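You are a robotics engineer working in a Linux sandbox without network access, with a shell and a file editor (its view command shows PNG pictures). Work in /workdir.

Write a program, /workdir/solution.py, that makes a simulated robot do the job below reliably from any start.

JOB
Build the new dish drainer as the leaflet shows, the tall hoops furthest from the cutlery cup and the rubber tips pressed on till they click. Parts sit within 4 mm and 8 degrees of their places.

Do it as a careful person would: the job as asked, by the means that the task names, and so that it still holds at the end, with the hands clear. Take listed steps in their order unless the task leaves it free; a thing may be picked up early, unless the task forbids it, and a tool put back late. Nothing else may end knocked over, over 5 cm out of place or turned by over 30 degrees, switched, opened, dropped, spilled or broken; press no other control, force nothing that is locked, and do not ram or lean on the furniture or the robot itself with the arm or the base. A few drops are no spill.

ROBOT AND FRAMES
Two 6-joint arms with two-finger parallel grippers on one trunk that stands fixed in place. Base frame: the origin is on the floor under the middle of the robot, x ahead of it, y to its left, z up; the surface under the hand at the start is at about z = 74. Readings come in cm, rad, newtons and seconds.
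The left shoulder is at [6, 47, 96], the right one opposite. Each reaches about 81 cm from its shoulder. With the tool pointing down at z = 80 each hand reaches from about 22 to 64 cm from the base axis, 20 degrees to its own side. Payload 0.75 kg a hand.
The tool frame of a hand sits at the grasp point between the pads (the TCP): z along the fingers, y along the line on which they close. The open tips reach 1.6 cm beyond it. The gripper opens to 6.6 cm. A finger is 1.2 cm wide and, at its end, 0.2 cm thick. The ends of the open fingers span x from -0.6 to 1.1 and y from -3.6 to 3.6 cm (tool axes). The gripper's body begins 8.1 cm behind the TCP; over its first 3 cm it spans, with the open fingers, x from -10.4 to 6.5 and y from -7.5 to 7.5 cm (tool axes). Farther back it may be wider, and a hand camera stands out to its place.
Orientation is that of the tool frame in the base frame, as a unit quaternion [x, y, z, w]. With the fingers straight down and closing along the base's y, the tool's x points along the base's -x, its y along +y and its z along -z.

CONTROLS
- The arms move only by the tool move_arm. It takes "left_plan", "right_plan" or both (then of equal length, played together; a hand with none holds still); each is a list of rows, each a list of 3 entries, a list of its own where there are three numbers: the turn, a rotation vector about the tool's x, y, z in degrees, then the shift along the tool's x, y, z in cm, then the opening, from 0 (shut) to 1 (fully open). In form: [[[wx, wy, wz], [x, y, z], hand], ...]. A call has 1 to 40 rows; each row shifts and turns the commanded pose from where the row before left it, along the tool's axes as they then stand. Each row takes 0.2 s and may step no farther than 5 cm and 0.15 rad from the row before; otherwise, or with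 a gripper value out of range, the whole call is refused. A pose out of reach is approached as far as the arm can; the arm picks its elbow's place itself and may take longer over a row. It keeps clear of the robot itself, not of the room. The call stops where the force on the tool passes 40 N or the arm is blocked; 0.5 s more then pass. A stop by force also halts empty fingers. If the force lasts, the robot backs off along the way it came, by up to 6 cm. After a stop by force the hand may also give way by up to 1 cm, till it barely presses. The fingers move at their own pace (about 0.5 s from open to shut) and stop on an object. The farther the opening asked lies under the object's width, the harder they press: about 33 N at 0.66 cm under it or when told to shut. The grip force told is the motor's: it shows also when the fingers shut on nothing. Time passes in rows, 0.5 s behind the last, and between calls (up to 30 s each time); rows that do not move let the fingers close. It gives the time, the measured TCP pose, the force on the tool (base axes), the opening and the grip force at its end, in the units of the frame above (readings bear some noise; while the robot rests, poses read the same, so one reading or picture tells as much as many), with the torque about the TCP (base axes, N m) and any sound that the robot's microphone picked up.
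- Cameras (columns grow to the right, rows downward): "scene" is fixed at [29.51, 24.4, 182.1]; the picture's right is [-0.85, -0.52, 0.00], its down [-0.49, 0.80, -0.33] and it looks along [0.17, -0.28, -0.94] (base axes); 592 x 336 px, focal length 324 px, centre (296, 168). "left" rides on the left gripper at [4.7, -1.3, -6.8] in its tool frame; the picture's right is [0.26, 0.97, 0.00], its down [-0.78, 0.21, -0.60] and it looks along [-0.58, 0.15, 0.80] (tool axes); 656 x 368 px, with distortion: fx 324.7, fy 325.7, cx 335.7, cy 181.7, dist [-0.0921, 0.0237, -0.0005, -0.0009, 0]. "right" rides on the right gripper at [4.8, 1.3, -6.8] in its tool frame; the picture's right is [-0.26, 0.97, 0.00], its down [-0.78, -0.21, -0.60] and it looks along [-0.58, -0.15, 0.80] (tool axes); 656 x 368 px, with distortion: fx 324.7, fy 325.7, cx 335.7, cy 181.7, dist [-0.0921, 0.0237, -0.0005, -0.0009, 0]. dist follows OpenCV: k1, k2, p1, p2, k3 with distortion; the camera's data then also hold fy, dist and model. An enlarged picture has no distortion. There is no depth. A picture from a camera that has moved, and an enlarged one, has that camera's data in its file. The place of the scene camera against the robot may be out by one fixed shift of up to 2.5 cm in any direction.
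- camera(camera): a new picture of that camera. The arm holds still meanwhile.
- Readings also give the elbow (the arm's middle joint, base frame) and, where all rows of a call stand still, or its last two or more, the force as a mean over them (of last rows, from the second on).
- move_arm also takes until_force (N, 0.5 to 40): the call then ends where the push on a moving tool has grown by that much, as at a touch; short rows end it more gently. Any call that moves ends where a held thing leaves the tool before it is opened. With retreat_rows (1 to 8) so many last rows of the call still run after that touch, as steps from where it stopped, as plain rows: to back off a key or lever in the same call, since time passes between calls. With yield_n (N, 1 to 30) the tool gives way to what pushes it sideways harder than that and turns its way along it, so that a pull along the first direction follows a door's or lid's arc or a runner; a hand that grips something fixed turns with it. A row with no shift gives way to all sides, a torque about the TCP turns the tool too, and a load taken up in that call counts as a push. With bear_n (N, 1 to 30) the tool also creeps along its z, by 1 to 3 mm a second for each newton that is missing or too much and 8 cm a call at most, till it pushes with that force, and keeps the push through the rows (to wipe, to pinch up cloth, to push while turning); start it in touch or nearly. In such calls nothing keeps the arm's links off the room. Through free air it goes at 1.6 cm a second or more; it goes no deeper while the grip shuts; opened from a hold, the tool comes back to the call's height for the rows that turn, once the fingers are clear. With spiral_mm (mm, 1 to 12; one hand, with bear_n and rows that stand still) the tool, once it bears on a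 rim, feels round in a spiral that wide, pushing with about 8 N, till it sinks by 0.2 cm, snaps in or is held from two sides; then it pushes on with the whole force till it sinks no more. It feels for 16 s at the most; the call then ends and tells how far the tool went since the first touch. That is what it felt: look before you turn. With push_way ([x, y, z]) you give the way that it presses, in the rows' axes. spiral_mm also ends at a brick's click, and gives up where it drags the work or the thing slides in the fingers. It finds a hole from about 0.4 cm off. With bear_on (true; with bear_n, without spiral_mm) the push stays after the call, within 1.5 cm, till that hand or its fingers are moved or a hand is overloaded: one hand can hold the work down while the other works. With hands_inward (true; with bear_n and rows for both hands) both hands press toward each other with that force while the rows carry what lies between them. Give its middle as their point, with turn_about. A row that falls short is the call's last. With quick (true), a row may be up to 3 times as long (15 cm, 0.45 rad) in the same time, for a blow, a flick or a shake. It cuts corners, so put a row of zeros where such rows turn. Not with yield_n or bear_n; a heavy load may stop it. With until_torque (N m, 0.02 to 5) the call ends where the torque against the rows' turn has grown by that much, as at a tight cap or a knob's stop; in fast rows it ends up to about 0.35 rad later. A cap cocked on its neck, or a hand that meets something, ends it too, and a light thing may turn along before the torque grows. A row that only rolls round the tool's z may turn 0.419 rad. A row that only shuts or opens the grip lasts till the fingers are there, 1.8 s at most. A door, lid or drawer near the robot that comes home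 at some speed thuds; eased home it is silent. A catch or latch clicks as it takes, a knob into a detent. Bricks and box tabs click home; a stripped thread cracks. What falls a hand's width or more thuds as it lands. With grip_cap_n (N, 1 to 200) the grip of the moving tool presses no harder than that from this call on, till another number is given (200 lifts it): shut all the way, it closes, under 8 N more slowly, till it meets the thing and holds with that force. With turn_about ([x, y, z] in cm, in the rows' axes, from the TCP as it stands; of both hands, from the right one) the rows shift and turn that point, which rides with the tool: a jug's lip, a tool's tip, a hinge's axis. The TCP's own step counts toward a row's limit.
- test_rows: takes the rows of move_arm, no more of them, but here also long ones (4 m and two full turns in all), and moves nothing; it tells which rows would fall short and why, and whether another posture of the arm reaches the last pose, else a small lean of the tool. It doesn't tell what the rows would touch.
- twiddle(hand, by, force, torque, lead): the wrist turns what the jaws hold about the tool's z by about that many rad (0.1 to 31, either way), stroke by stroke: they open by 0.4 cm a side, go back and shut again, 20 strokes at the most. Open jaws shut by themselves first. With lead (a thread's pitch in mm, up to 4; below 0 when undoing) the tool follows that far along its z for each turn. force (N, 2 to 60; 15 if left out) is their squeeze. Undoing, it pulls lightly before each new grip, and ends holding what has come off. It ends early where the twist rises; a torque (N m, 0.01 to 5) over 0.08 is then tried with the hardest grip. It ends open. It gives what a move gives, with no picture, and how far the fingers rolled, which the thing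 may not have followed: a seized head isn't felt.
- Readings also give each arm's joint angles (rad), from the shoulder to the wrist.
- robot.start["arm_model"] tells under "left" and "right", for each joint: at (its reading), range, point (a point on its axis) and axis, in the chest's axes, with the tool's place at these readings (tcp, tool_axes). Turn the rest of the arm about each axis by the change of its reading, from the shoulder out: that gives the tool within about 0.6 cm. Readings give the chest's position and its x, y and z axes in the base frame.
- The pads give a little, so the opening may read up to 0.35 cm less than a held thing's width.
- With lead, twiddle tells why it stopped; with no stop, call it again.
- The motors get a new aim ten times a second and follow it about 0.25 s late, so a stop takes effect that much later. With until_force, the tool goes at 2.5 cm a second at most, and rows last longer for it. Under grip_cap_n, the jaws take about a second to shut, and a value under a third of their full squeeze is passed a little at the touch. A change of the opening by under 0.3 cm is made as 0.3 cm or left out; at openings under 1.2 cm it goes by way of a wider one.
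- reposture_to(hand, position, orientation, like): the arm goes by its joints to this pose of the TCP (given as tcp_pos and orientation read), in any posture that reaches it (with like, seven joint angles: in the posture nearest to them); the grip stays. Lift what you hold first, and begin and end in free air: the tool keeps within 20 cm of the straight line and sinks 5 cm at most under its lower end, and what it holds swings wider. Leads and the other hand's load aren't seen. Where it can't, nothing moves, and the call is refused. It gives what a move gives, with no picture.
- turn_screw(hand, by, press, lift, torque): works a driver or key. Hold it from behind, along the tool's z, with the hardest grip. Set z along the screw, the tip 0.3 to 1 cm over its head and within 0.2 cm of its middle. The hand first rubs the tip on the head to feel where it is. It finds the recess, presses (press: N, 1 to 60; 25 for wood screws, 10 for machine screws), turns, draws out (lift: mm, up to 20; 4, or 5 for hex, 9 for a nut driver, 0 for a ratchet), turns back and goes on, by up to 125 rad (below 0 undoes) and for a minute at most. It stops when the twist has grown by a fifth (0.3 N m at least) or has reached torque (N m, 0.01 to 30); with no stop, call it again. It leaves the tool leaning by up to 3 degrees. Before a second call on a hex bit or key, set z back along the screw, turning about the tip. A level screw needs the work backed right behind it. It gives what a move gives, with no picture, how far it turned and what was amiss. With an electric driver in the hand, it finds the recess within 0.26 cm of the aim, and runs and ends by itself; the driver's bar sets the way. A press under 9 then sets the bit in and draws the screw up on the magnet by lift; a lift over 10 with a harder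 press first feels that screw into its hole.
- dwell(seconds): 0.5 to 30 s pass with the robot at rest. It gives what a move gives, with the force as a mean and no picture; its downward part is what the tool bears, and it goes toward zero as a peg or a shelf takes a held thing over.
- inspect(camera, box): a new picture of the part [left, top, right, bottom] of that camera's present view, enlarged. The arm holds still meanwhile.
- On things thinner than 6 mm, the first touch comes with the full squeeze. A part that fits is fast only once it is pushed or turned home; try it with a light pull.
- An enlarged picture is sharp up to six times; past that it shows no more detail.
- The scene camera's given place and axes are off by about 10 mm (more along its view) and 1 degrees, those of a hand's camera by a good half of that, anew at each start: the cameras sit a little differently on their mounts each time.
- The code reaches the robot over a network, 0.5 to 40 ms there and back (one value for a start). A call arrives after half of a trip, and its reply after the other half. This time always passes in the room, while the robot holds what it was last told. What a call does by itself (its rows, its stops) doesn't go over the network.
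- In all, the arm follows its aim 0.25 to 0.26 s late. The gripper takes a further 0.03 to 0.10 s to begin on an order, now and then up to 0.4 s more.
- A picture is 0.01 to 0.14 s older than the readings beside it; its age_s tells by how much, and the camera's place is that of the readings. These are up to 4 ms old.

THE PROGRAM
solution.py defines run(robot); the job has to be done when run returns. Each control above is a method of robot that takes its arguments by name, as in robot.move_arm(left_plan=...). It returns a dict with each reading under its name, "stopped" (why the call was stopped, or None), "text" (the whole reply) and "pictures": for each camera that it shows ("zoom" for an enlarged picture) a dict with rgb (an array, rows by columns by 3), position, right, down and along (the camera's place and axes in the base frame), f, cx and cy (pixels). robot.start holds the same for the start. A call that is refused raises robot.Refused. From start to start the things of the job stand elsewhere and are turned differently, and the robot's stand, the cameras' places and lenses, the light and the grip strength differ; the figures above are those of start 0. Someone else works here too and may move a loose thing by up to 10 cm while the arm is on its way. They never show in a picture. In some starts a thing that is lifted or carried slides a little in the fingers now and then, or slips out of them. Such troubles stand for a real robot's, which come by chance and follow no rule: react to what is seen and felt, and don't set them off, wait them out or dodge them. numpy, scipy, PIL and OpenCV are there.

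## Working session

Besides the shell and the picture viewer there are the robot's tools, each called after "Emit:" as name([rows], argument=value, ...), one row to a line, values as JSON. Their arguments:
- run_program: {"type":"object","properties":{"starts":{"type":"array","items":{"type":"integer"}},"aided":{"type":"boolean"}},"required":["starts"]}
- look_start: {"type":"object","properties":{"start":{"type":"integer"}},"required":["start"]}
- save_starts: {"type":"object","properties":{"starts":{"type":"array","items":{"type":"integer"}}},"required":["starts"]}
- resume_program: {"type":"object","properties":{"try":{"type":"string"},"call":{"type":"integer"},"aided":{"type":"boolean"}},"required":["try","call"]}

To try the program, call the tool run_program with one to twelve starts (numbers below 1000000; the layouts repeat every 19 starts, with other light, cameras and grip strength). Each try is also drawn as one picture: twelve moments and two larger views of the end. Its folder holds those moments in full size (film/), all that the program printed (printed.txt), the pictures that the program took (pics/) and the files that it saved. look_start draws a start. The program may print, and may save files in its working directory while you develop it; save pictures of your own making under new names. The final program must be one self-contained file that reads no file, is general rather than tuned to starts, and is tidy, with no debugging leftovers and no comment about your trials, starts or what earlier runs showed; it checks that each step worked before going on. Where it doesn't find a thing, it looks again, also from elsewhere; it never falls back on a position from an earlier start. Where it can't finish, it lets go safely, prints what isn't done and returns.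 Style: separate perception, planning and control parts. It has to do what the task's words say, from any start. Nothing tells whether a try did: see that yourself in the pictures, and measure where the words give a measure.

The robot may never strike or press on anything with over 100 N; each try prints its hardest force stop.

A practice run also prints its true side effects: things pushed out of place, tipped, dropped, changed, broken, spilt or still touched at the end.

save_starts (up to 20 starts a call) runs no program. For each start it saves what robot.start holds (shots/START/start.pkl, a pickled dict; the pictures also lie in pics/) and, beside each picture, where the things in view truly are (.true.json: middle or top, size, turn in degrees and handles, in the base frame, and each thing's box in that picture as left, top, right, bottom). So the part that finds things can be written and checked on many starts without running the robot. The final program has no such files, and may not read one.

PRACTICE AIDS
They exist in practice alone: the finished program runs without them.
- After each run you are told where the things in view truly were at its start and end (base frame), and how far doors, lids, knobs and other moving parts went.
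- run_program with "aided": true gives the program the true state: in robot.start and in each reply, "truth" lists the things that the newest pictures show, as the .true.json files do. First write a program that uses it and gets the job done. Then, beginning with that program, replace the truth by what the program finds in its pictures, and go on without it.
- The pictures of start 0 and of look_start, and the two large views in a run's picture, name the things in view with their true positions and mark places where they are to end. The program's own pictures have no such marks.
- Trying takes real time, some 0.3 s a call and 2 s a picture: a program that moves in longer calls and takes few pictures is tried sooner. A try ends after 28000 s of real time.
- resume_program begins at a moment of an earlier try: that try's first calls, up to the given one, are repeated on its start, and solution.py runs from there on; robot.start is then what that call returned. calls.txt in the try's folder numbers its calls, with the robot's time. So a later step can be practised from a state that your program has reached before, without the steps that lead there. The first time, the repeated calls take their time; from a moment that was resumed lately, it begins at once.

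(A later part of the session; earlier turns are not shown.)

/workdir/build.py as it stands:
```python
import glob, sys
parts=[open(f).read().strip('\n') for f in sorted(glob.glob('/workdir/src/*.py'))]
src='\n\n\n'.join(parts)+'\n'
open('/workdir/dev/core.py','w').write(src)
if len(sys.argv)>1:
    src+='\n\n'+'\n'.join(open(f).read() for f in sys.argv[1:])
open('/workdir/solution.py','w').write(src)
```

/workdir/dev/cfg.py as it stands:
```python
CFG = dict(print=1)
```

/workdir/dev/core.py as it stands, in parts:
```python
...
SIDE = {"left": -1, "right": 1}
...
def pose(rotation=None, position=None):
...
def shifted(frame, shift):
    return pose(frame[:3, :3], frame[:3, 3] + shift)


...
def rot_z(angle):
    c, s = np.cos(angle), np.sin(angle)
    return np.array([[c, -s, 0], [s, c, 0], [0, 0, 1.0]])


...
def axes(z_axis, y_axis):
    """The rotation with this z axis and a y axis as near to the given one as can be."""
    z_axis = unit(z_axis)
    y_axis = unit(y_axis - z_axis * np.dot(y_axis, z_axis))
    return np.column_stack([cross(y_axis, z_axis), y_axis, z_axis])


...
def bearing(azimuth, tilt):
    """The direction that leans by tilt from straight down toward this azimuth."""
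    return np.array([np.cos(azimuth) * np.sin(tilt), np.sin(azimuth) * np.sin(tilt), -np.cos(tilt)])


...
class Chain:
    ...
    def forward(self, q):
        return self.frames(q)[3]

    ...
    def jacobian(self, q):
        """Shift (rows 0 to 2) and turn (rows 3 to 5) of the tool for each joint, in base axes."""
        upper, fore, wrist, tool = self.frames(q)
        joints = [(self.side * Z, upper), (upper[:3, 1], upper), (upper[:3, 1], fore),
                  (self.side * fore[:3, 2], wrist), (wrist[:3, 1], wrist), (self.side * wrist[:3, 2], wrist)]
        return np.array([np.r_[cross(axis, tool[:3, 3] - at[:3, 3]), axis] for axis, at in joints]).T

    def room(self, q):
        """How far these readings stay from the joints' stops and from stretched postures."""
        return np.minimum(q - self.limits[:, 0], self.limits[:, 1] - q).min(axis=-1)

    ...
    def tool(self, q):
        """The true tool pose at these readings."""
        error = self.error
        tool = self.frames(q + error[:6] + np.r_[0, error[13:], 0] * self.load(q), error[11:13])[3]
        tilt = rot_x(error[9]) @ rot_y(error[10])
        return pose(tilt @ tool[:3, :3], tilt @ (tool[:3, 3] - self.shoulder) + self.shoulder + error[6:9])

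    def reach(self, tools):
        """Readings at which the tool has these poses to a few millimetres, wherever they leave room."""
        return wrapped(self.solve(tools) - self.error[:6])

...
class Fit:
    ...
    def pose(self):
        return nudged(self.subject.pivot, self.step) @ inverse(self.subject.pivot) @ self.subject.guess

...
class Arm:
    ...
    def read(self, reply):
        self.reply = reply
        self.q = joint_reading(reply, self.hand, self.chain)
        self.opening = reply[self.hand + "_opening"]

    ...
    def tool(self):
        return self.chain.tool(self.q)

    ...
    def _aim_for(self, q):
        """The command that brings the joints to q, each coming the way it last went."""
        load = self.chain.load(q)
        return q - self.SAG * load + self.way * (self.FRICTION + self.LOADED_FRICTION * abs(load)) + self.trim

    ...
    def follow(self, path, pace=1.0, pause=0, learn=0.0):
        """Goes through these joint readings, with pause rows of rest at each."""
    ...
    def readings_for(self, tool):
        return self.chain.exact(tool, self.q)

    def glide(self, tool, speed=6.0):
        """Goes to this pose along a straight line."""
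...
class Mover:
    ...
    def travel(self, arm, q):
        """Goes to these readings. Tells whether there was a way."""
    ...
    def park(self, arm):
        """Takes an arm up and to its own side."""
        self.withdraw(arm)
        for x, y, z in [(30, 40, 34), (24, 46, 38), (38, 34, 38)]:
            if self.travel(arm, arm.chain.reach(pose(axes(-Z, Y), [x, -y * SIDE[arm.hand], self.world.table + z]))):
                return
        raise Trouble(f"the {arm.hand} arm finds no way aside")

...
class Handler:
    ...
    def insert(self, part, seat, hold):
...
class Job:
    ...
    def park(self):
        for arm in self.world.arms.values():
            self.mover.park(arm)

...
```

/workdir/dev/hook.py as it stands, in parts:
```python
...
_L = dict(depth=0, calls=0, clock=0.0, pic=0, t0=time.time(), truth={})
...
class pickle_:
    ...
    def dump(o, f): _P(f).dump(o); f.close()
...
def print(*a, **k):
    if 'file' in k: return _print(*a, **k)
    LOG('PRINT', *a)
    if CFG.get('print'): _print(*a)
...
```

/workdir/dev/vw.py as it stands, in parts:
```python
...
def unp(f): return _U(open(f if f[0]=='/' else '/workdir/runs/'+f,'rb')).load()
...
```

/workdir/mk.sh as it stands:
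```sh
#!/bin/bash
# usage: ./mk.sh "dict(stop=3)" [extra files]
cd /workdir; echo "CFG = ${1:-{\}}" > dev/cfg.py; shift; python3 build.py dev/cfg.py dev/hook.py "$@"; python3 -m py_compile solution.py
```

```bash
cd /workdir; for s in 7 9 15; do echo == $s; grep "X \|PRINT Gave" runs/026_start$s/log.txt | cut -c1-110; done; cat dev/lo.py; for s in 7 9 15; do python3 dev/lo.py 026_start$s | head -20; done
```

```text
== 7
 168  324  X insert the handle did not go in 
 296  539  X insert the tall hoop did not go in 
 352  649  X insert the tall hoop did not go in 
 437  796  X insert the tall hoop did not go in 
 479  857    X measure the right arm stopped: out of reach 
 479  857   X at_rest the right arm stopped: out of reach 
 479  857  X insert the right arm stopped: out of reach 
 718 1297  X insert the post did not go in 
 747 1339  X insert the post did not go in 
 774 1387  X insert the post did not go in 
 889 1596  X insert the right arm stopped: stopped in row 5 (right hand): the force on the tool passed its lim
1099 1981  X insert the tip did not go in 
1101 1984  X choose no way was found to bring the tip to its place 
1101 1984  PRINT Gave up: no way was found to bring the tip to its place. Not put in: tip (1), sponge dish (1)
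== 9
 210  421  X insert the tall hoop did not go in 
 489  892  X insert the low hoop did not go in 
 511  925  X insert the low hoop did not go in 
 540  970  X insert the low hoop did not go in 
 570 1016  X insert the low hoop did not go in 
 794 1428  X pick the right arm cannot go straight there 
 794 1428  X recover the right arm cannot go straight there 
 794 1428  X recover the right arm cannot go straight there 
 794 1428  X recover the right arm cannot go straight there 
 794 1428  PRINT Gave up: one mishap followed another. Not put in: post (3), tip (3), sponge dish (1), cup (1)
 795 1432  X park the right arm cannot go straight there 
== 15
  84  163   X park the right arm finds no way aside 
  84  163  X insert the right arm finds no way aside 
  85  166  X recover the right arm cannot go straight there 
  86  167  X recover the right arm cannot go straight there 
  87  169  X recover the right arm cannot go straight there 
  87  169  PRINT Gave up: one mishap followed another. Not put in: handle (2), tall hoop (4), low hoop (4), po
  87  169  X park the right arm cannot go straight there 
  88  172  X park the right arm cannot go straight there 
import sys,re,glob,numpy as np
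# failed insertions: grasp, fit, motion after line-up, and the next fit
for r in sorted(sum([glob.glob('/workdir/runs/%s*'%a) for a in sys.argv[1:]],[])):
    print('##',r); show=False
    for l in open(r+'/log.txt'):
        m=re.search(r'= (_line_up|_lower) ([a-z ]+)\[([-\d.]+) ([-\d.]+) ([-\d.]+) h(-?\d+) l([\d.]+)\] -> (\S+)',l)
        if '> insert' in l: g=re.search(r' ([lr]\(.*) c',l)[1]
        if '= measure' in l and 'fit' in l: f=re.sub(' +',' ',l[l.index('fit')+4:].strip()).replace('_measure','').replace('step ','')
        if m:
            p=np.array(list(map(float,m.groups()[2:5])))
            if m[1]=='_line_up': p0=p; e=m[8]
            elif show or m[8]=='False':
                print(l[:4],m[2][:6].ljust(6),g.ljust(25),e,'%5.2f %5.2f %5.2f'%tuple(p-p0),m[8][0],f); show=m[8]=='False'
## /workdir/runs/026_start7
 167 handle r(-1.6,0.1,5.0 p29 l0     0.04  0.20  0.38 -1.63 F q0.74 n252 v3 d0.059 [-0.1 0. -0.1] [ 0. -0.01 -0.01] 008
 190 handle r(-1.3,-0.1,4.4 p31 l10   0.05  0.19  0.03 -1.55 T q0.98 n222 v2 d0.063 [-4.4 -0.1 -2.2] [-0.02 0.09 0.13] 010
 295 tall h l(-0.0,-0.1,9.2 p0 l0     0.05  0.26  0.33 -0.59 F q0.87 n278 v2 d0.033 [ 0.5 -0.8 0.4] [ 0.05 -0.02 0.17] 022
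 313 tall h l(0.0,-0.1,9.3 p0 l0      0.06  0.07 -0.02 -1.93 T q0.89 n264 v2 d0.036 [-3.5 0.4 -0.6] [ 0.16 -0.05 -0.15] 024
 351 tall h l(-0.0,0.0,9.4 p0 l0      0.05  0.27  0.05 -0.58 F q0.97 n252 v2 d0.035 [ 0.4 -1.2 0.3] [ 0.14 0.14 -0.08] 028
 386 tall h l(0.1,-0.1,9.3 p1 l0      0.24  0.17 -0.61 -2.00 T q0.98 n257 v2 d0.034 [-1.2 -0.4 0.1] [ 0.03 -0.05 -0.02] 030
 436 tall h l(-0.0,0.0,9.2 p14 l0     0.20  0.36  0.07 -0.54 F q0.95 n256 v2 d0.035 [-1.5 0.4 1.3] [ 0.12 -0.09 0.31] 034
 471 tall h l(-0.0,0.1,9.5 p15 l1     0.18  0.06 -0.31 -1.85 T q0.97 n227 v2 d0.037 [ 2. -0.4 -0.8] [-0.09 0.09 -0.03] 036
 717 post   l(0.1,0.0,10.1 p29 l0     0.09  0.36 -0.16 -1.48 F q1.34 n182 v3 d0.052 [ 0.1 -0.9 -0. ] [-0.36 0.1 -0.09] 059
 746 post   l(-0.2,0.1,9.9 p28 l0     0.12  0.53 -0.27 -1.07 F q1.76 n126 v2 d0.053 [-0.4 0.9 0.1] [ 0.14 -0.03 0.04] 061
 773 post   l(-0.1,0.1,10.0 p29 l0    0.06  0.47 -0.22 -1.36 F q1.23 n187 v3 d0.050 [-0.1 1.1 0. ] [-0.2 -0.05 -0.06] 063
 790 post   l(-0.2,0.2,9.8 p30 l0     0.05  0.22 -0.17 -1.33 T q1.70 n127 v2 d0.063 [ 0.1 0.5 -0.2] [0.27 0.08 0.22] 065
1098 tip    r(0.3,-0.0,1.5 p50 l0     0.06  0.19  0.19 -0.12 F q0.88 n17 v4 d0.136 [ 0. -0.4 -0. ] [-0.5 -0.01 -0.16] 092
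## /workdir/runs/026_start9
 209 tall h l(1.2,-0.0,9.4 p20 l14    0.09  0.19  0.16 -0.03 F q0.80 n295 v2 d0.036 [-0.5 0.3 -0. ] [ 0.17 0.17 -0.8 ] 012
 241 tall h l(1.2,0.0,8.6 p20 l14     0.02  0.20 -0.14 -1.61 T q0.98 n316 v2 d0.033 [-4.9 0.3 -0.9] [0.03 0.02 0.1 ] 014
 488 low ho r(-0.0,0.1,5.8 p21 l15    0.19  0.02  0.16 -0.63 F q0.92 n235 v2 d0.042 [ 0.6 -0.6 -0.1] [-0.23 0.12 0.17] 033
 510 low ho r(0.2,0.1,6.1 p21 l14     0.03  0.13  0.05 -0.68 F q0.81 n215 v2 d0.046 [ 1.8 1.3 -0.5] [0.18 0.12 0.11] 035
 539 low ho r(-0.0,0.2,6.1 p18 l13    0.08  0.10 -0.09 -0.57 F q0.69 n213 v2 d0.049 [ 1.8 -0.1 0.6] [ 0.04 0.08 -0.08] 037
 569 low ho r(-0.1,0.3,6.1 p17 l11    0.12  0.10 -0.08 -0.63 F q0.96 n224 v2 d0.040 [ 3.4 -0.3 1.1] [-0.21 -0.14 0.14] 039
 598 low ho r(0.1,0.2,6.2 p16 l7      0.09  0.20 -0.05 -1.79 T q0.98 n227 v2 d0.039 [5.1 0.9 1.3] [ 0.2 -0.26 -0.41] 041
## /workdir/runs/026_start15
```

```bash
cd /workdir; for r in 026_start7 026_start9 024_start5 024_start4; do echo == $r; grep "SEATED\|= deck" runs/$r/log.txt | awk '{ $2=""; print }' | sed 's/SEATED//; s/= deck//; s/->//; s/  */ /g' | tr '\n' ';' | sed 's/; *[0-9]* \(left\|right\) /; \1 /g' | fold -w 220; echo; done
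```

```text
== 026_start7
87 right 0.05;106 handle [-0.01 -0.01 0.09] lean 0.3 turn 0.1; left 0.02; left 0.05;197 handle [ 0.02 -0.03 0.24] lean 0.5 turn 0.2; right 0.06;237 tall hoop [ 0.01 0. -0.01] lean 0.3 turn -0.1; right 0.02;268 tall hoop 
[-0.09 -0.03 0. ] lean 0.2 turn 0.1; right 0.04; right 0.05;322 tall hoop [ 0.01 -0.1 0.02] lean 0.0 turn -0.2; right 0.05; right 0.08;393 tall hoop [-0.04 -0.37 0.15] lean 3.3 turn 0.2; right 0.07; right 0.10;484 tall h
oop [ 0.15 0.09 -0. ] lean 0.4 turn 0.5; right 0.09;520 low hoop [-0.01 -0.24 0.06] lean 2.2 turn -0.1; right 0.08;566 low hoop [-0.11 -0.11 0.2 ] lean 0.5 turn 0.0; right 0.10;606 low hoop [ 0.03 -0.1 0.01] lean 0.2 tur
n -0.3; right 0.11;653 low hoop [ 0. -0.12 -0.01] lean 0.8 turn -0.2; right 0.13; right 0.05; right 0.11; right 0.12;797 post [ 0.03 -0.07 0.03] lean 0.2; right 0.09;847 post [-0.02 0.1 -0.01] lean 0.2; left 0.13;896 pos
t [0.1 0.16 0.02] lean 0.3;973 post [ 0.09 -0.01 0.02] lean 0.1;973 tip [-0.02 0.04 0.04] lean 0.2;1060 post [-0.01 0.04 0. ] lean 0.3;1060 tip [0.02 0.04 0.03] lean 0.4;1101 post [0.11 0.19 0. ] lean 0.3;
== 026_start9
91 right 0.05;125 handle [0.04 0.13 0.08] lean 2.7 turn -0.1; left 0.05;175 handle [ 0.03 -0.09 0.08] lean 0.1 turn 0.1; right 0.06; right 0.04;248 tall hoop [ 0.03 -0.04 -0.01] lean 0.1 turn 0.1; right 0.06;301 tall hoo
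p [ 0. -0.01 0.01] lean 0.2 turn 0.3; left 0.06;359 tall hoop [ 0.03 -0. 0.11] lean 0.8 turn 0.0; left 0.07;424 tall hoop [-0. 0.2 0.03] lean 3.0 turn 0.1; left 0.06; left 0.07; left 0.06; left 0.10; left 0.08;605 low ho
op [-0.02 -0.12 -0.02] lean 1.0 turn 0.1; left 0.04;677 low hoop [ 0.01 -0.16 0.03] lean 1.5 turn -0.1; left 0.12;735 low hoop [-0.02 0.07 0. ] lean 1.2 turn 0.3; left 0.06;792 low hoop [ 0.01 -0.08 -0.06] lean 0.7 turn 
0.1;
== 024_start5
88 right 0.09; right 0.03;129 handle [0.09 0.13 0.08] lean 3.4 turn -0.1; left 0.04; left 0.02;201 handle [0.02 0.11 0.05] lean 1.3 turn -0.0; right 0.03;233 tall hoop [-0.01 -0.24 0.03] lean 3.4 turn -0.1; right 0.03;26
4 tall hoop [ 0.05 -0.22 -0.06] lean 3.4 turn -0.1; right 0.05;298 tall hoop [-0.02 0.05 -0.06] lean 0.5 turn -0.2; right 0.10;339 tall hoop [-0.06 -0.21 0.01] lean 2.6 turn -0.0; right 0.06;386 low hoop [-0. -0.06 -0.01
] lean 0.6 turn -0.2; right 0.05;432 low hoop [ 0.02 -0.06 -0.03] lean 0.1 turn 0.1; right 0.05;481 low hoop [-0.02 0.01 -0. ] lean 1.1 turn 0.0; right 0.06;529 low hoop [-0.02 0.01 -0.01] lean 0.7 turn -0.1; left 0.06; 
left 0.08;597 post [ 0.03 -0.02 0.05] lean 0.3; left 0.06;640 post [0.11 0.02 0.02] lean 0.2; left 0.08;678 post [ 0.04 -0.02 0.04] lean 0.2;741 post [ 0.02 -0.04 0.02] lean 0.4;741 tip [ 0.03 -0.02 -0.03] lean 0.2;800 p
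ost [0.05 0.03 0.04] lean 0.3;800 tip [ 0.01 -0.05 0.05] lean 1.0;840 post [-0.01 -0.02 0.01] lean 0.3;840 tip [ 0.01 -0.02 0.03] lean 0.1; left 0.09;891 sponge dish [ 0.08 0.03 -0.02] lean 0.7 turn -0.2; left 0.06; left
 0.07; left 0.07; left 0.11; left 0.12; left 0.10;1088 cup [0.03 0.07 0.08] lean 0.3 turn -0.2;1140 cup [-0.01 0.08 0.07] lean 0.2 turn -0.1;1140 divider [ 0.09 -0.04 0.13] lean 0.8 turn -0.9;1187 handle [0.04 0.13 0.05]
 lean 3.2 turn 0.0;1187 handle [0.06 0.14 0.01] lean 1.7 turn -0.3;1187 tall hoop [ 0.05 -0.24 -0.03] lean 3.7 turn 0.1;1187 tall hoop [ 0.03 -0.26 -0.05] lean 3.5 turn -0.0;1187 tall hoop [ 0.03 0.01 -0.04] lean 0.2 tur
n -0.1;1187 tall hoop [ 0.02 -0.26 -0.02] lean 3.5 turn 0.1;1187 low hoop [-0.04 0. -0.05] lean 0.3 turn 0.0;1187 low hoop [ 0.02 -0.05 -0.05] lean 0.2 turn -0.0;1187 low hoop [ 0.04 -0. -0.03] lean 0.4 turn 0.1;1187 low
 hoop [-0. 0.01 -0.03] lean 0.6 turn -0.0;1187 post [ 0.06 -0.05 0.01] lean 0.4;1187 post [ 0.09 -0.01 0.05] lean 0.2;1187 post [ 0.03 -0.01 -0.01] lean 0.2;1187 tip [ 0.01 0.05 -0.03] lean 0.2;1187 tip [ 0.02 0. -0.03] 
lean 1.2;1187 tip [-0.02 0.06 -0.05] lean 0.3;1187 sponge dish [ 0.1 -0.02 -0.21] lean 0.6 turn 0.3;1187 cup [ 0.03 0.05 -0.02] lean 1.1 turn -0.1;1187 divider [ 0.11 -0.03 0.07] lean 1.0 turn -0.7;
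== 024_start4
98 right 0.05;126 handle [ 0.01 -0.1 0.08] lean 2.1 turn 0.2; left 0.02;196 handle [-0.02 0.12 0.16] lean 2.0 turn -0.2; right 0.05;242 tall hoop [-0.02 0.01 0.01] lean 0.1 turn -0.2; right 0.09;282 tall hoop [ 0.06 0.04
 -0.05] lean 0.2 turn -0.2; right 0.03;331 tall hoop [ 0.04 -0.26 0.01] lean 3.5 turn 0.1; right 0.02;370 tall hoop [ 0.15 0.02 -0.02] lean 0.3 turn -0.2; right 0.06;403 low hoop [ 0.03 -0.02 0.02] lean 0.1 turn 0.2; rig
ht 0.06;446 low hoop [ 0.05 -0.11 -0.05] lean 3.2 turn 0.1; right 0.08;486 low hoop [ 0.09 -0.04 -0. ] lean 0.6 turn -0.1; right 0.05;522 low hoop [ 0.12 -0.05 -0.07] lean 0.8 turn -0.1; left 0.07;577 post [-0.07 0.12 0.
03] lean 0.3; right 0.05;622 post [ 0.05 -0.04 0.05] lean 0.1; left 0.13; left 0.04;698 post [0.05 0.06 0.03] lean 0.2;739 post [0.01 0.11 0.01] lean 0.2;739 tip [-0.03 -0.01 0.12] lean 0.2;822 post [ 0.06 -0.02 0.05] le
an 0.1;822 tip [0. 0.06 0.02] lean 0.2;869 post [0.01 0.05 0.07] lean 0.4;869 tip [0.05 0. 0.04] lean 0.7; left 0.10;900 sponge dish [-0.01 0.01 0.06] lean 0.2 turn 0.2; left 0.07; left 0.10; left 0.09;1001 cup [0.04 0.0
9 0.15] lean 0.2 turn -0.1;1045 cup [0. 0.06 0.09] lean 0.3 turn -0.7;1045 divider [-0.12 0.05 -0.07] lean 1.0 turn 0.1;1090 handle [-0.01 -0.13 0.07] lean 3.7 turn 0.0;1090 handle [0. 0.17 0.09] lean 2.4 turn -0.0;1090 
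tall hoop [-0. -0.01 0.03] lean 0.4 turn -0.2;1090 tall hoop [ 0.02 -0. 0.01] lean 0.2 turn -0.2;1090 tall hoop [ 0.03 -0.25 0. ] lean 3.5 turn -0.1;1090 tall hoop [ 0.04 0.01 -0.01] lean 0.3 turn -0.1;1090 low hoop [ 0.
03 -0.02 -0. ] lean 0.4 turn 0.0;1090 low hoop [ 0.03 -0.13 -0.01] lean 3.9 turn -0.0;1090 low hoop [ 0.02 -0.02 -0.02] lean 0.5 turn -0.0;1090 low hoop [ 0.04 -0.03 -0.04] lean 0.8 turn -0.1;1090 post [-0.08 0.03 0.04] 
lean 0.2;1090 post [ 0.04 -0.07 -0.01] lean 0.2;1090 post [ 0.13 0.01 -0.1 ] lean 0.4;1090 tip [ 0.05 -0.09 -0.04] lean 0.6;1090 tip [-0.01 -0. -0.17] lean 0.3;1090 tip [ 0.05 -0.06 0.01] lean 1.1;1090 sponge dish [-0.07
 0.02 -0.05] lean 0.1 turn 0.0;1090 cup [0.07 0.09 0.04] lean 1.1 turn -0.1;1090 divider [-0.11 -0.01 0.08] lean 0.8 turn -0.1;
```

```bash
cd /workdir/dev; cat > t.py <<'E'
from vw import *
rows=[]
for run in ['026_start7','026_start9','026_start1','024_start5','024_start4']:
    M=unp(run+'/moves.pkl')
    for k,(h,n,learn,q0,goal,aim,q,way,trim,load,J) in enumerate(M):
        if learn==0.6:
            e=J[:3]@(q-goal); rows.append((run,k,h,q[2]-0.196,np.hypot(*e[:2]),e[2],(q-goal)*1000,(goal-q0)*1000,trim*1000,q))
b=np.array([r[3] for r in rows]); e=np.array([r[4] for r in rows])
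for lo,hi in [(0,.3),(.3,.4),(.4,.5),(.5,.6),(.6,.8),(.8,1.1),(1.1,3)]:
    s=(b>lo)&(b<=hi); print(lo,hi,s.sum(),np.percentile(e[s],[50,75,90]) if s.any() else '')
np.set_printoptions(precision=1)
n=0
for i,r in enumerate(rows):
    if r[0]=='026_start7' and r[2]=='left' and i%4==3 and r[4]>0.17 and n<3:
        n+=1
        for x in rows[i-3:i+1]: print(x[1],'bend %.2f lat %.2f z %.2f'%x[3:6],'err',x[6],'step',x[7],'trim',x[8])
E
python3 t.py
```

```text
0 0.3 0 
0.3 0.4 21 [0.09 0.15 0.2 ]
0.4 0.5 19 [0.09 0.13 0.16]
0.5 0.6 103 [0.09 0.13 0.21]
0.6 0.8 385 [0.09 0.13 0.17]
0.8 1.1 272 [0.08 0.12 0.17]
1.1 3 280 [0.08 0.11 0.15]
140 bend 1.02 lat 0.26 z -0.04 err [4.1 0.3 1.  2.1 0.7 0.1] step [-5.4  5.8  1.4 -1.7 -4.2  0.1] trim [ 3.3 -1.9  0.1 -1.7 -2.1  3.7]
141 bend 1.02 lat 0.09 z -0.01 err [ 3.   1.6 -2.6 -4.1  0.6  2.3] step [-4.1  3.2  3.3 -2.1 -8.4 -0. ] trim [ 0.9 -2.1 -0.5 -3.  -2.5  3.7]
142 bend 1.03 lat 0.14 z -0.03 err [ 2.3 -0.8  2.6  0.4 -6.   2.1] step [-3.   1.3  6.2  4.1 -7.1 -2.2] trim [-0.9 -3.   1.1 -0.6 -2.9  2.3]
143 bend 1.03 lat 0.18 z -0.14 err [ 1.2  2.3  0.6  0.4  6.3 -0.4] step [-2.3  3.2  0.2 -0.5  0.8 -2.1] trim [-2.3 -2.6 -0.4 -0.8  0.7  1.1]
450 bend 0.56 lat 0.49 z 0.48 err [ -8.2   6.5 -28.8   5.9  17.1  -8.5] step [  8.5  -8.   30.8  -6.7 -25.3  10.4] trim [ -2.3   4.2 -14.5   3.    8.1  -0.6]
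451 bend 0.59 lat 0.16 z -0.22 err [-2.3  5.1 -2.7 -1.2 -1.7 -0.5] step [  8.2  -3.4  33.   -6.6 -24.1  10.5] trim [ 2.6  0.3  2.8 -0.5 -2.2  4.5]
452 bend 0.59 lat 0.04 z 0.01 err [ 1.8  0.9 -1.1 -5.2 -0.7  5.4] step [ 2.2 -2.5  6.   0.6 -4.1  2.1] trim [ 4.  -2.8  4.4  0.2 -1.2  4.8]
453 bend 0.61 lat 0.27 z -0.48 err [  1.6  -0.7  16.3   3.6 -10.1  -3.7] step [-1.8  1.3  3.6  4.7 -3.9 -4.2] trim [ 2.9 -3.3  5.1  3.4 -0.8  1.5]
735 bend 0.69 lat 0.22 z 0.41 err [-0.3 -1.4 -8.2  1.3 -1.5 -0.1] step [ -0.4  -4.8  32.1   4.4 -26.1  -4.1] trim [ -2.3  -0.8 -10.7  -4.    6.7   0.4]
736 bend 0.70 lat 0.12 z -0.08 err [-0.2  2.2 -2.7 -6.3  3.2  1.1] step [ 0.3  3.3 14.7 -0.8 -6.9 -0.9] trim [-2.   0.  -5.8 -4.8  7.7  0.5]
737 bend 0.70 lat 0.18 z 0.12 err [-0.   0.7 -8.1 -6.8 17.3  1.6] step [  0.2  -0.5   8.    6.7 -10.1  -2.1] trim [-1.9 -1.3 -4.1 -1.   5.7 -0.2]
738 bend 0.71 lat 0.20 z 0.07 err [ 0.3  0.7 -1.1  3.7 -8.7  0. ] step [  0.    0.7  12.3   7.1 -22.8  -2.3] trim [-1.9 -1.7  0.8  3.1 -4.7 -1.1]
```

```bash
cd /workdir; cat > dev/s_fine.py <<'E'
def _script(job):
    job.park(); w=job.world; rnd=np.random.default_rng(1); out=[]
    def place(arm,q,learn):
        last=arm.q; arm.way=np.clip((q-last)/0.0015,-1,1); arm.aim=arm._aim_for(q); tool=arm.chain.forward(arm.aim)
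        arm.read(arm.robot.reposture_to(hand=arm.hand,position=tool[:3,3].tolist(),orientation=Rotation.from_matrix(tool[:3,:3]).as_quat().tolist(),like=np.insert(arm.aim,2,0).tolist()))
        arm.trim=np.clip(arm.trim+learn*(q-arm.q),-.02,.02)
    for hand,arm in w.arms.items():
        n=0
        while n<14:
            p=np.array([rnd.uniform(42,60),rnd.uniform(-10,15)*-SIDE[hand],96]); az=np.arctan2(*(p-arm.chain.shoulder)[1::-1])+rnd.uniform(-.6,.6)
            T=pose(axes(bearing(az,rnd.uniform(0,.7)),rot_z(rnd.uniform(-1,1))@Y),p); q=arm.chain.reach(T)
            if arm.chain.room(q)<.1 or arm.chain.room(arm.chain.reach(shifted(T,-4*Z)))<.1 or not job.mover.travel(arm,arm.chain.reach(shifted(T,3*Z))): continue
            n+=1
            for mode in (0,1,1,0)[::1]:
                arm.glide(shifted(T,3*Z),5); arm.glide(shifted(T,1.5*Z),5)
                for k,h in enumerate((1.1,.8,.55,.35,.1,-.2,-.5)):
                    q0=arm.q; q=arm.readings_for(shifted(T,h*Z)); c=_L['clock']; tr=arm.trim.copy()
                    if mode: place(arm,q,.6)
                    else: arm.follow([q],.15,learn=.6)
                    out.append(dict(hand=hand,n=n,mode=mode,k=k,q0=q0,goal=q,q=arm.q,aim=arm.aim,way=arm.way.copy(),trim=tr,J=arm.chain.jacobian(q),load=arm.chain.load(q),dt=_L['clock']-c,text=arm.reply['text']))
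        job.mover.park(arm)
    pickle.dump(out,open('fine.pkl','wb'))
CFG['script']=_script
E
./mk.sh "dict(print=1)" dev/s_fine.py
```

```text
(no output)
```

Emit:
run_program(starts=[7])

```text
start 7: the program ran to its end; ended at 112 s after 117 calls; force stops 0; side effects: none; picture: runs/028_start7/film.png
truly, at the start (base frame, cm): drainer deck middle [52.5, 5.2, 75.5], turned -91.0 degrees; tall plate hoop middle [55.8, 50.2, 79.3], turned -88.0 degrees; tall plate hoop middle [40.8, 41.0, 79.3], turned -88.0 degrees; tall plate hoop middle [56.2, 41.6, 79.3], turned -88.0 degrees; tall plate hoop middle [40.4, 49.6, 79.3], turned -88.0 degrees; low saucer hoop middle [56.0, 45.9, 77.6], turned -88.0 degrees; low saucer hoop middle [40.9, 36.7, 77.6], turned -88.0 degrees; low saucer hoop middle [56.3, 37.4, 77.6], turned -88.0 degrees; low saucer hoop middle [40.6, 45.3, 77.6], turned -88.0 degrees; beech drainer handle middle [56.5, 33.1, 77.4], turned -88.0 degrees; beech drainer handle middle [41.1, 32.4, 77.4], turned -88.0 degrees; beech glass post middle [62.7, -18.9, 80.4], turned -92.0 degrees; beech glass post middle [62.5, -24.4, 80.4], turned -92.0 degrees; beech glass post middle [62.4, -29.9, 80.4], turned -92.0 degrees; black cutlery cup middle [50.3, -20.6, 78.4], turned -92.0 degrees; teal cutlery divider middle [55.5, -32.7, 79.3], turned -92.0 degrees
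truly, at the end (base frame, cm): drainer deck middle [52.5, 5.2, 75.5], turned -91.0 degrees; tall plate hoop middle [55.8, 50.2, 79.3], turned -88.0 degrees; tall plate hoop middle [40.8, 41.0, 79.3], turned -88.0 degrees; tall plate hoop middle [56.2, 41.6, 79.3], turned -88.0 degrees; tall plate hoop middle [40.4, 49.6, 79.3], turned -88.0 degrees; low saucer hoop middle [56.0, 45.9, 77.6], turned -88.0 degrees; low saucer hoop middle [40.9, 36.7, 77.6], turned -88.0 degrees; low saucer hoop middle [56.3, 37.4, 77.6], turned -88.0 degrees; low saucer hoop middle [40.6, 45.3, 77.6], turned -88.0 degrees; beech drainer handle middle [56.5, 33.1, 77.4], turned -88.0 degrees; beech drainer handle middle [41.1, 32.4, 77.4], turned -88.0 degrees; beech glass post middle [62.7, -18.9, 80.4], turned -92.0 degrees; beech glass post middle [62.5, -24.4, 80.4], turned -92.0 degrees; beech glass post middle [62.4, -29.9, 80.4], turned -92.0 degrees; black cutlery cup middle [50.3, -20.6, 78.4], turned -92.0 degrees; teal cutlery divider middle [55.5, -32.7, 79.3], turned -92.0 degrees
 "solution.py", line 2495, in _script
    arm.glide(shifted(T,3*Z),5); arm.glide(shifted(T,1.5*Z),5)
    ~~~~~~~~~^^^^^^^^^^^^^^^^^^
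  File "solution.py", line 1647, in glide
    raise Trouble(f"the {self.hand} arm cannot go straight there")
<run_path>.Trouble: the left arm cannot go straight there
```

```bash
cd /workdir; sed -i 's/if arm.chain.room(q)<.1 or/if arm.chain.room(arm.chain.reach(shifted(T,3*Z)))<.05 or/' dev/s_fine.py; sed -i 's/p=np.array(\[rnd.uniform(42,60),rnd.uniform(-10,15)\*-SIDE\[hand\],96\])/p=np.array([rnd.uniform(40,58),rnd.uniform(-6,15)*-SIDE[hand],94])/; s/while n<14/while n<10/' dev/s_fine.py; ./mk.sh "dict(print=1)" dev/s_fine.py
```

```text
(no output)
```

Emit:
run_program(starts=[7])

```text
start 7: the program ran to its end; ended at 733 s after 746 calls; force stops 0; side effects: none; picture: runs/029_start7/film.png
truly, at the start (base frame, cm): drainer deck middle [52.5, 5.2, 75.5], turned -91.0 degrees; tall plate hoop middle [55.8, 50.2, 79.3], turned -88.0 degrees; tall plate hoop middle [40.8, 41.0, 79.3], turned -88.0 degrees; tall plate hoop middle [56.2, 41.6, 79.3], turned -88.0 degrees; tall plate hoop middle [40.4, 49.6, 79.3], turned -88.0 degrees; low saucer hoop middle [56.0, 45.9, 77.6], turned -88.0 degrees; low saucer hoop middle [40.9, 36.7, 77.6], turned -88.0 degrees; low saucer hoop middle [56.3, 37.4, 77.6], turned -88.0 degrees; low saucer hoop middle [40.6, 45.3, 77.6], turned -88.0 degrees; beech drainer handle middle [56.5, 33.1, 77.4], turned -88.0 degrees; beech drainer handle middle [41.1, 32.4, 77.4], turned -88.0 degrees; beech glass post middle [62.7, -18.9, 80.4], turned -92.0 degrees; beech glass post middle [62.5, -24.4, 80.4], turned -92.0 degrees; beech glass post middle [62.4, -29.9, 80.4], turned -92.0 degrees; black cutlery cup middle [50.3, -20.6, 78.4], turned -92.0 degrees; teal cutlery divider middle [55.5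, -32.7, 79.3], turned -92.0 degrees
truly, at the end (base frame, cm): drainer deck middle [52.5, 5.2, 75.5], turned -91.0 degrees; tall plate hoop middle [55.8, 50.2, 79.3], turned -88.0 degrees; tall plate hoop middle [40.8, 41.0, 79.3], turned -88.0 degrees; tall plate hoop middle [56.2, 41.6, 79.3], turned -88.0 degrees; tall plate hoop middle [40.4, 49.6, 79.3], turned -88.0 degrees; low saucer hoop middle [56.0, 45.9, 77.6], turned -88.0 degrees; low saucer hoop middle [40.9, 36.7, 77.6], turned -88.0 degrees; low saucer hoop middle [56.3, 37.4, 77.6], turned -88.0 degrees; low saucer hoop middle [40.6, 45.3, 77.6], turned -88.0 degrees; beech drainer handle middle [56.5, 33.1, 77.4], turned -88.0 degrees; beech drainer handle middle [41.1, 32.4, 77.4], turned -88.0 degrees; beech glass post middle [62.7, -18.9, 80.4], turned -92.0 degrees; beech glass post middle [62.5, -24.4, 80.4], turned -92.0 degrees; beech glass post middle [62.4, -29.9, 80.4], turned -92.0 degrees; black cutlery cup middle [50.3, -20.6, 78.4], turned -92.0 degrees; teal cutlery divider middle [55.5, -32.7, 79.3], turned -92.0 degrees
```

```bash
cd /workdir/dev; cat > t.py <<'E'
from vw import *
M=unp('029_start7/fine.pkl')
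np.set_printoptions(precision=3)
for mode in (0,1):
    print('mode',mode,'dt',np.mean([m['dt'] for m in M if m['mode']==mode]))
    for k in range(7):
        s=[m for m in M if m['mode']==mode and m['k']==k]
        e=np.array([m['J'][:3]@(m['q']-m['goal']) for m in s]); print(k,np.percentile(np.hypot(e[:,0],e[:,1]),[50,75,90,100]),'z',np.percentile(abs(e[:,2]),[50,90]),np.std([m['q']-m['goal'] for m in s],axis=0)*1000)
print([m['text'] for m in M if m['mode']][0][:600])
E
python3 t.py
```

```text
mode 0 dt 0.8739285714285719
0 [0.081 0.112 0.145 0.204] z [0.11 0.33] [0.723 2.887 6.255 2.892 6.326 3.013]
1 [0.068 0.086 0.134 0.158] z [0.113 0.231] [0.671 3.371 6.314 3.549 5.033 3.832]
2 [0.075 0.099 0.141 0.248] z [0.128 0.385] [0.783 2.777 4.714 2.516 4.452 2.86 ]
3 [0.085 0.123 0.175 0.199] z [0.102 0.318] [0.616 1.967 6.065 3.328 4.346 3.649]
4 [0.079 0.107 0.148 0.224] z [0.131 0.272] [0.488 2.736 4.976 2.489 5.102 3.281]
5 [0.082 0.115 0.151 0.297] z [0.098 0.219] [0.434 2.405 6.247 2.969 5.138 3.827]
6 [0.069 0.095 0.129 0.2  ] z [0.067 0.199] [0.317 2.178 4.515 3.34  4.877 3.656]
mode 1 dt 0.7474999999999986
0 [0.059 0.085 0.098 0.159] z [0.117 0.233] [0.451 2.432 5.896 3.305 5.277 3.057]
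1 [0.052 0.079 0.09  0.146] z [0.071 0.288] [0.455 2.753 3.98  2.836 4.914 3.161]
2 [0.068 0.086 0.121 0.184] z [0.084 0.226] [0.439 1.881 3.723 2.794 4.308 3.04 ]
3 [0.052 0.084 0.114 0.165] z [0.075 0.205] [0.424 1.802 3.604 2.584 3.601 3.531]
4 [0.055 0.086 0.099 0.147] z [0.077 0.174] [0.408 1.761 3.685 3.391 4.208 4.322]
5 [0.065 0.079 0.102 0.135] z [0.05  0.148] [0.43  1.41  4.338 3.052 4.877 3.869]
6 [0.067 0.098 0.119 0.228] z [0.062 0.199] [0.404 2.072 3.323 3.528 5.249 4.073]
clock: 19.6
left_tcp_pos: [49.21, 14.12, 95.01]
left_orientation: [0.226, 0.919, -0.239, 0.219]
left_contact_force: [2.0, -0.4, 3.9]
left_torque: [0.09, 0.15, -0.05]
left_opening: 6.59
left_gripper_force: 0.2
left_joint angles: [0.536, 0.342, 0.0, 1.62, 0.534, 0.663, -0.29]
left_elbow: [19.49, 39.0, 122.29]
right_tcp_pos: [30.08, -40.06, 107.95]
right_orientation: [-0.001, 1.0, -0.001, 0.0]
right_contact_force: [3.2, 2.6, 1.8]
right_torque: [0.02, -0.01, -0.06]
right_opening: 6.59
right_gripper_force: 0.0
right_joint angles: [0.281, -0.356, 0.0, 1.869, 0.0, 1.63, 0.279]
right_elbow: [1.3, -48.
```

```bash
cd /workdir/dev; cat > t.py <<'E'
from vw import *
M=unp('029_start7/fine.pkl')
np.set_printoptions(precision=1)
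for n,hand in ((3,'left'),(5,'right')):
  s=[m for m in M if m['n']==n and m['hand']==hand][7:21]
  print(s[0]['q'])
  for a,m in zip([s[0]]+s,s): print(m['mode'],m['k'],'daim',(m['aim']-a['aim'])*1000,'dq',(m['q']-m['q0'])*1000,'aim-q',(m['aim']-m['q']+0*m['load'])*1000,'err',(m['q']-m['goal'])*1000)
E
python3 t.py
```

```text
[0.7 0.7 1.  0.2 0.9 0.2]
1 0 daim [0. 0. 0. 0. 0. 0.] dq [-0.2  8.5  0.3  5.7 -2.3 -1.6] aim-q [ -3.  -11.5 -12.1   2.2  -4.2  -4.4] err [ 0.8  3.4 -0.3 -1.8  0.4  2.3]
1 1 daim [ -0.  -31.4  11.8   2.1  -8.9  -3.2] dq [-0.4 -2.7  1.   2.5 -5.7 -3.5] aim-q [ -2.7 -40.2  -1.2   1.8  -7.4  -4. ] err [ 0.4 -1.  -6.3 -0.3  3.3  0.6]
1 2 daim [ 0.9 33.2  9.5  0.6 -9.1 -1.9] dq [ -0.1   3.3  10.   -0.7 -13.4   0.1] aim-q [ -1.8 -10.3  -1.7   3.1  -3.1  -6. ] err [ 0.4  0.8 -2.  -1.9 -2.9  2.2]
1 3 daim [-0.  -9.9  5.7  2.4 -3.9 -2.5] dq [ 0.   0.3  0.8 -0.6  6.  -0.4] aim-q [ -1.8 -20.5   3.2   6.1 -13.   -8.1] err [ 0.4 -0.2 -5.7 -3.3  8.7  3. ]
1 4 daim [ -0.3  12.4   9.    2.9 -12.3  -3.3] dq [  0.1   2.5  12.5   3.5 -18.1  -3.2] aim-q [ -2.1 -10.5  -0.3   5.6  -7.2  -8.2] err [ 0.5  0.7  1.2 -0.8 -2.3  1.3]
1 5 daim [-0.5  0.4  5.8  1.6 -7.  -2.6] dq [-0.4  2.   1.  -0.1 -3.  -0.3] aim-q [ -2.3 -12.1   4.4   7.3 -11.3 -10.5] err [ 0.1  0.6 -4.2 -2.   3.1  2.9]
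1 6 daim [  1.    2.9   8.9   2.4 -10.2  -3.5] dq [  0.3   0.8  13.1  -0.2 -13.5   0.1] aim-q [ -1.6 -10.    0.2   9.9  -8.  -14.1] err [ 0.4 -0.7  2.6 -3.4 -2.   4.7]
1 0 daim [ -0.8 -29.  -37.2  -7.6  46.4  15.4] dq [ -0.1  -0.6  16.5   4.9 -15.8  -3.5] aim-q [ -2.1 -29.1  -2.   -0.4  -6.    0.8] err [ 0.2 -0.3  3.2  5.3 -2.8 -4.4]
1 1 daim [ 0.3 21.1  5.2 -4.1 -6.9  3.2] dq [ -0.4   0.6  10.6  -5.2 -12.1   1.1] aim-q [-1.5 -8.7 -7.4  0.7 -0.8  2.8] err [-0.2 -1.3  6.7 -1.  -6.3 -1.5]
1 2 daim [  1.2   2.3 -10.    7.1  -2.7  -6.2] dq [ 0.   3.1  0.6  2.8  1.5 -0.3] aim-q [ -0.4  -9.5 -18.    5.   -5.   -3.1] err [-0.2  0.2  1.5  0.9  2.3 -0.3]
1 3 daim [ 0.  -4.1 15.3 -3.  -7.8 -4.3] dq [ -0.3   1.7   3.8   2.6 -11.9  -1.6] aim-q [ -0.1 -15.3  -6.5  -0.6  -0.8  -5.8] err [-0.4  0.7  0.8  2.8 -3.9 -0.6]
1 4 daim [ 1.  -0.   5.1 -3.2 -4.7 -0.9] dq [ 0.2 -0.3  3.2 -0.3 -5.4 -9. ] aim-q [  0.7 -15.   -4.6  -3.5  -0.1   2.3] err [-0.3 -1.2 -1.6  1.6 -2.3 -8.2]
1 5 daim [-0.3  9.2  7.4  2.2 -7.  11.8] dq [ 0.   3.7  4.1 -2.   0.2  4.5] aim-q [ 0.4 -9.6 -1.2  0.7 -7.3  9.6] err [-0.2  0.5 -4.  -1.6  6.3 -1.9]
1 6 daim [  0.1   1.8   8.7   5.7 -12.1  -5.9] dq [  0.1   3.3   6.4   0.5 -12.4   2.1] aim-q [  0.5 -11.1   1.1   5.8  -7.1   1.5] err [-0.2  1.7 -3.9 -2.2  2.3  2.1]
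[ 0.9  0.4  1.5 -0.5  0.6  1.6]
1 0 daim [0. 0. 0. 0. 0. 0.] dq [ -0.3   4.6   6.5  -7.1 -10.    8.8] aim-q [ -0.4  -8.9  -0.2 -11.6  -1.4  10.7] err [-0.2  0.8  2.   5.6 -4.7 -2.6]
1 1 daim [ 0.9  3.   3.7 -8.9 -4.5  8.5] dq [-0.1  3.9  3.3 -4.6 -4.6  5.8] aim-q [  0.6  -9.8   0.2 -16.   -1.3  13.3] err [-0.3  1.2  0.5  6.6 -1.9 -3.7]
1 2 daim [ 0.5  2.3  3.7 -8.7 -4.9  8. ] dq [ 0.1  1.1  2.3 -7.7  0.5  3.6] aim-q [  1.   -8.6   1.7 -17.   -6.7  17.8] err [-0.2 -0.7 -1.2  3.6  4.6 -5.9]
1 3 daim [-0.3  2.9  3.9 -6.  -7.6  8.3] dq [-0.2  5.5  1.5 -3.9 -4.7  3.1] aim-q [  0.9 -11.2   4.  -19.1  -9.6  23. ] err [-0.4  2.3 -2.8  3.6  4.7 -7.6]
1 4 daim [ 0.9 -4.7  5.5 -7.  -8.8 10.5] dq [ -0.1   0.1   6.7 -20.2 -10.4  26.4] aim-q [  1.9 -16.    2.8  -6.   -8.    7.1] err [ -0.5  -0.7   0.1 -11.7   0.3  12.8]
1 5 daim [  0.6  10.6   4.4   6.6  -7.4 -11.4] dq [ -0.1   2.3   9.5  -0.  -10.3   2. ] aim-q [ 2.5 -7.7 -2.3  0.7 -5.  -6.3] err [-0.6 -2.2  5.1 -5.7 -2.8  7.5]
1 6 daim [ 0.6  5.2 -9.5 -6.2 -5.4  8. ] dq [ 0.1  5.2  0.9 -3.7 -9.3 -0.2] aim-q [  3.   -7.7 -12.7  -1.8  -1.1   2. ] err [-0.5 -0.9  1.6 -3.3 -5.  -0.1]
1 0 daim [ -1.1 -19.3 -14.9  31.   41.4 -32.2] dq [ 0.1  1.7  5.7 -6.8 -5.7  7.6] aim-q [ 1.5 -6.4 -2.3 -6.1 -4.7  4.6] err [-0.  -1.6  0.9  0.8  1.4  3.2]
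1 1 daim [-0.1  4.5  4.3 -6.  -8.2  5. ] dq [ 0.2  5.7  2.5 -5.9 -7.4  7.1] aim-q [ 1.2 -7.6 -0.5 -6.2 -5.5  2.4] err [ 0.1  0.6 -1.4  0.5  1.4  3.4]
1 2 daim [-0.5  2.7  4.8 -5.  -6.9  3.8] dq [ 0.1  2.7  7.  -6.9 -9.   6.8] aim-q [ 0.6 -7.7 -2.6 -4.3 -3.4 -0.6] err [ 0.2  0.2  1.6 -1.7 -1.5  4.4]
1 3 daim [-0.3  2.3  2.1 -2.8 -3.9 -2.3] dq [-0.2  3.6  0.6 -0.6 -1.  -0.5] aim-q [ 0.5 -9.  -1.  -6.5 -6.3 -2.4] err [-0.   1.4 -0.9  1.5  2.3 -0.8]
1 4 daim [ 0.6  2.3  4.4 -5.8 -7.4 10.9] dq [ 0.3  2.   1.1 -2.8 -4.3 -0.1] aim-q [ 0.8 -8.7  2.3 -9.4 -9.4  8.6] err [ 0.3  0.3 -3.7  3.5  4.  -6.9]
1 5 daim [-1.   3.6  6.7 -8.1 -9.5 11.4] dq [ -0.3   1.6  10.8  -4.6 -14.1   9.1] aim-q [  0.   -6.8  -1.8 -12.9  -4.8  10.9] err [ 0.  -1.8  2.6  4.9 -3.  -5.1]
1 6 daim [ 0.8  5.   2.8 -9.  -5.3 10.5] dq [-0.4  6.3  0.7 -5.6 -6.8  7.7] aim-q [  1.2  -8.1   0.4 -16.3  -3.3  13.7] err [-0.4  0.5 -1.   5.4 -2.6 -4.9]
```

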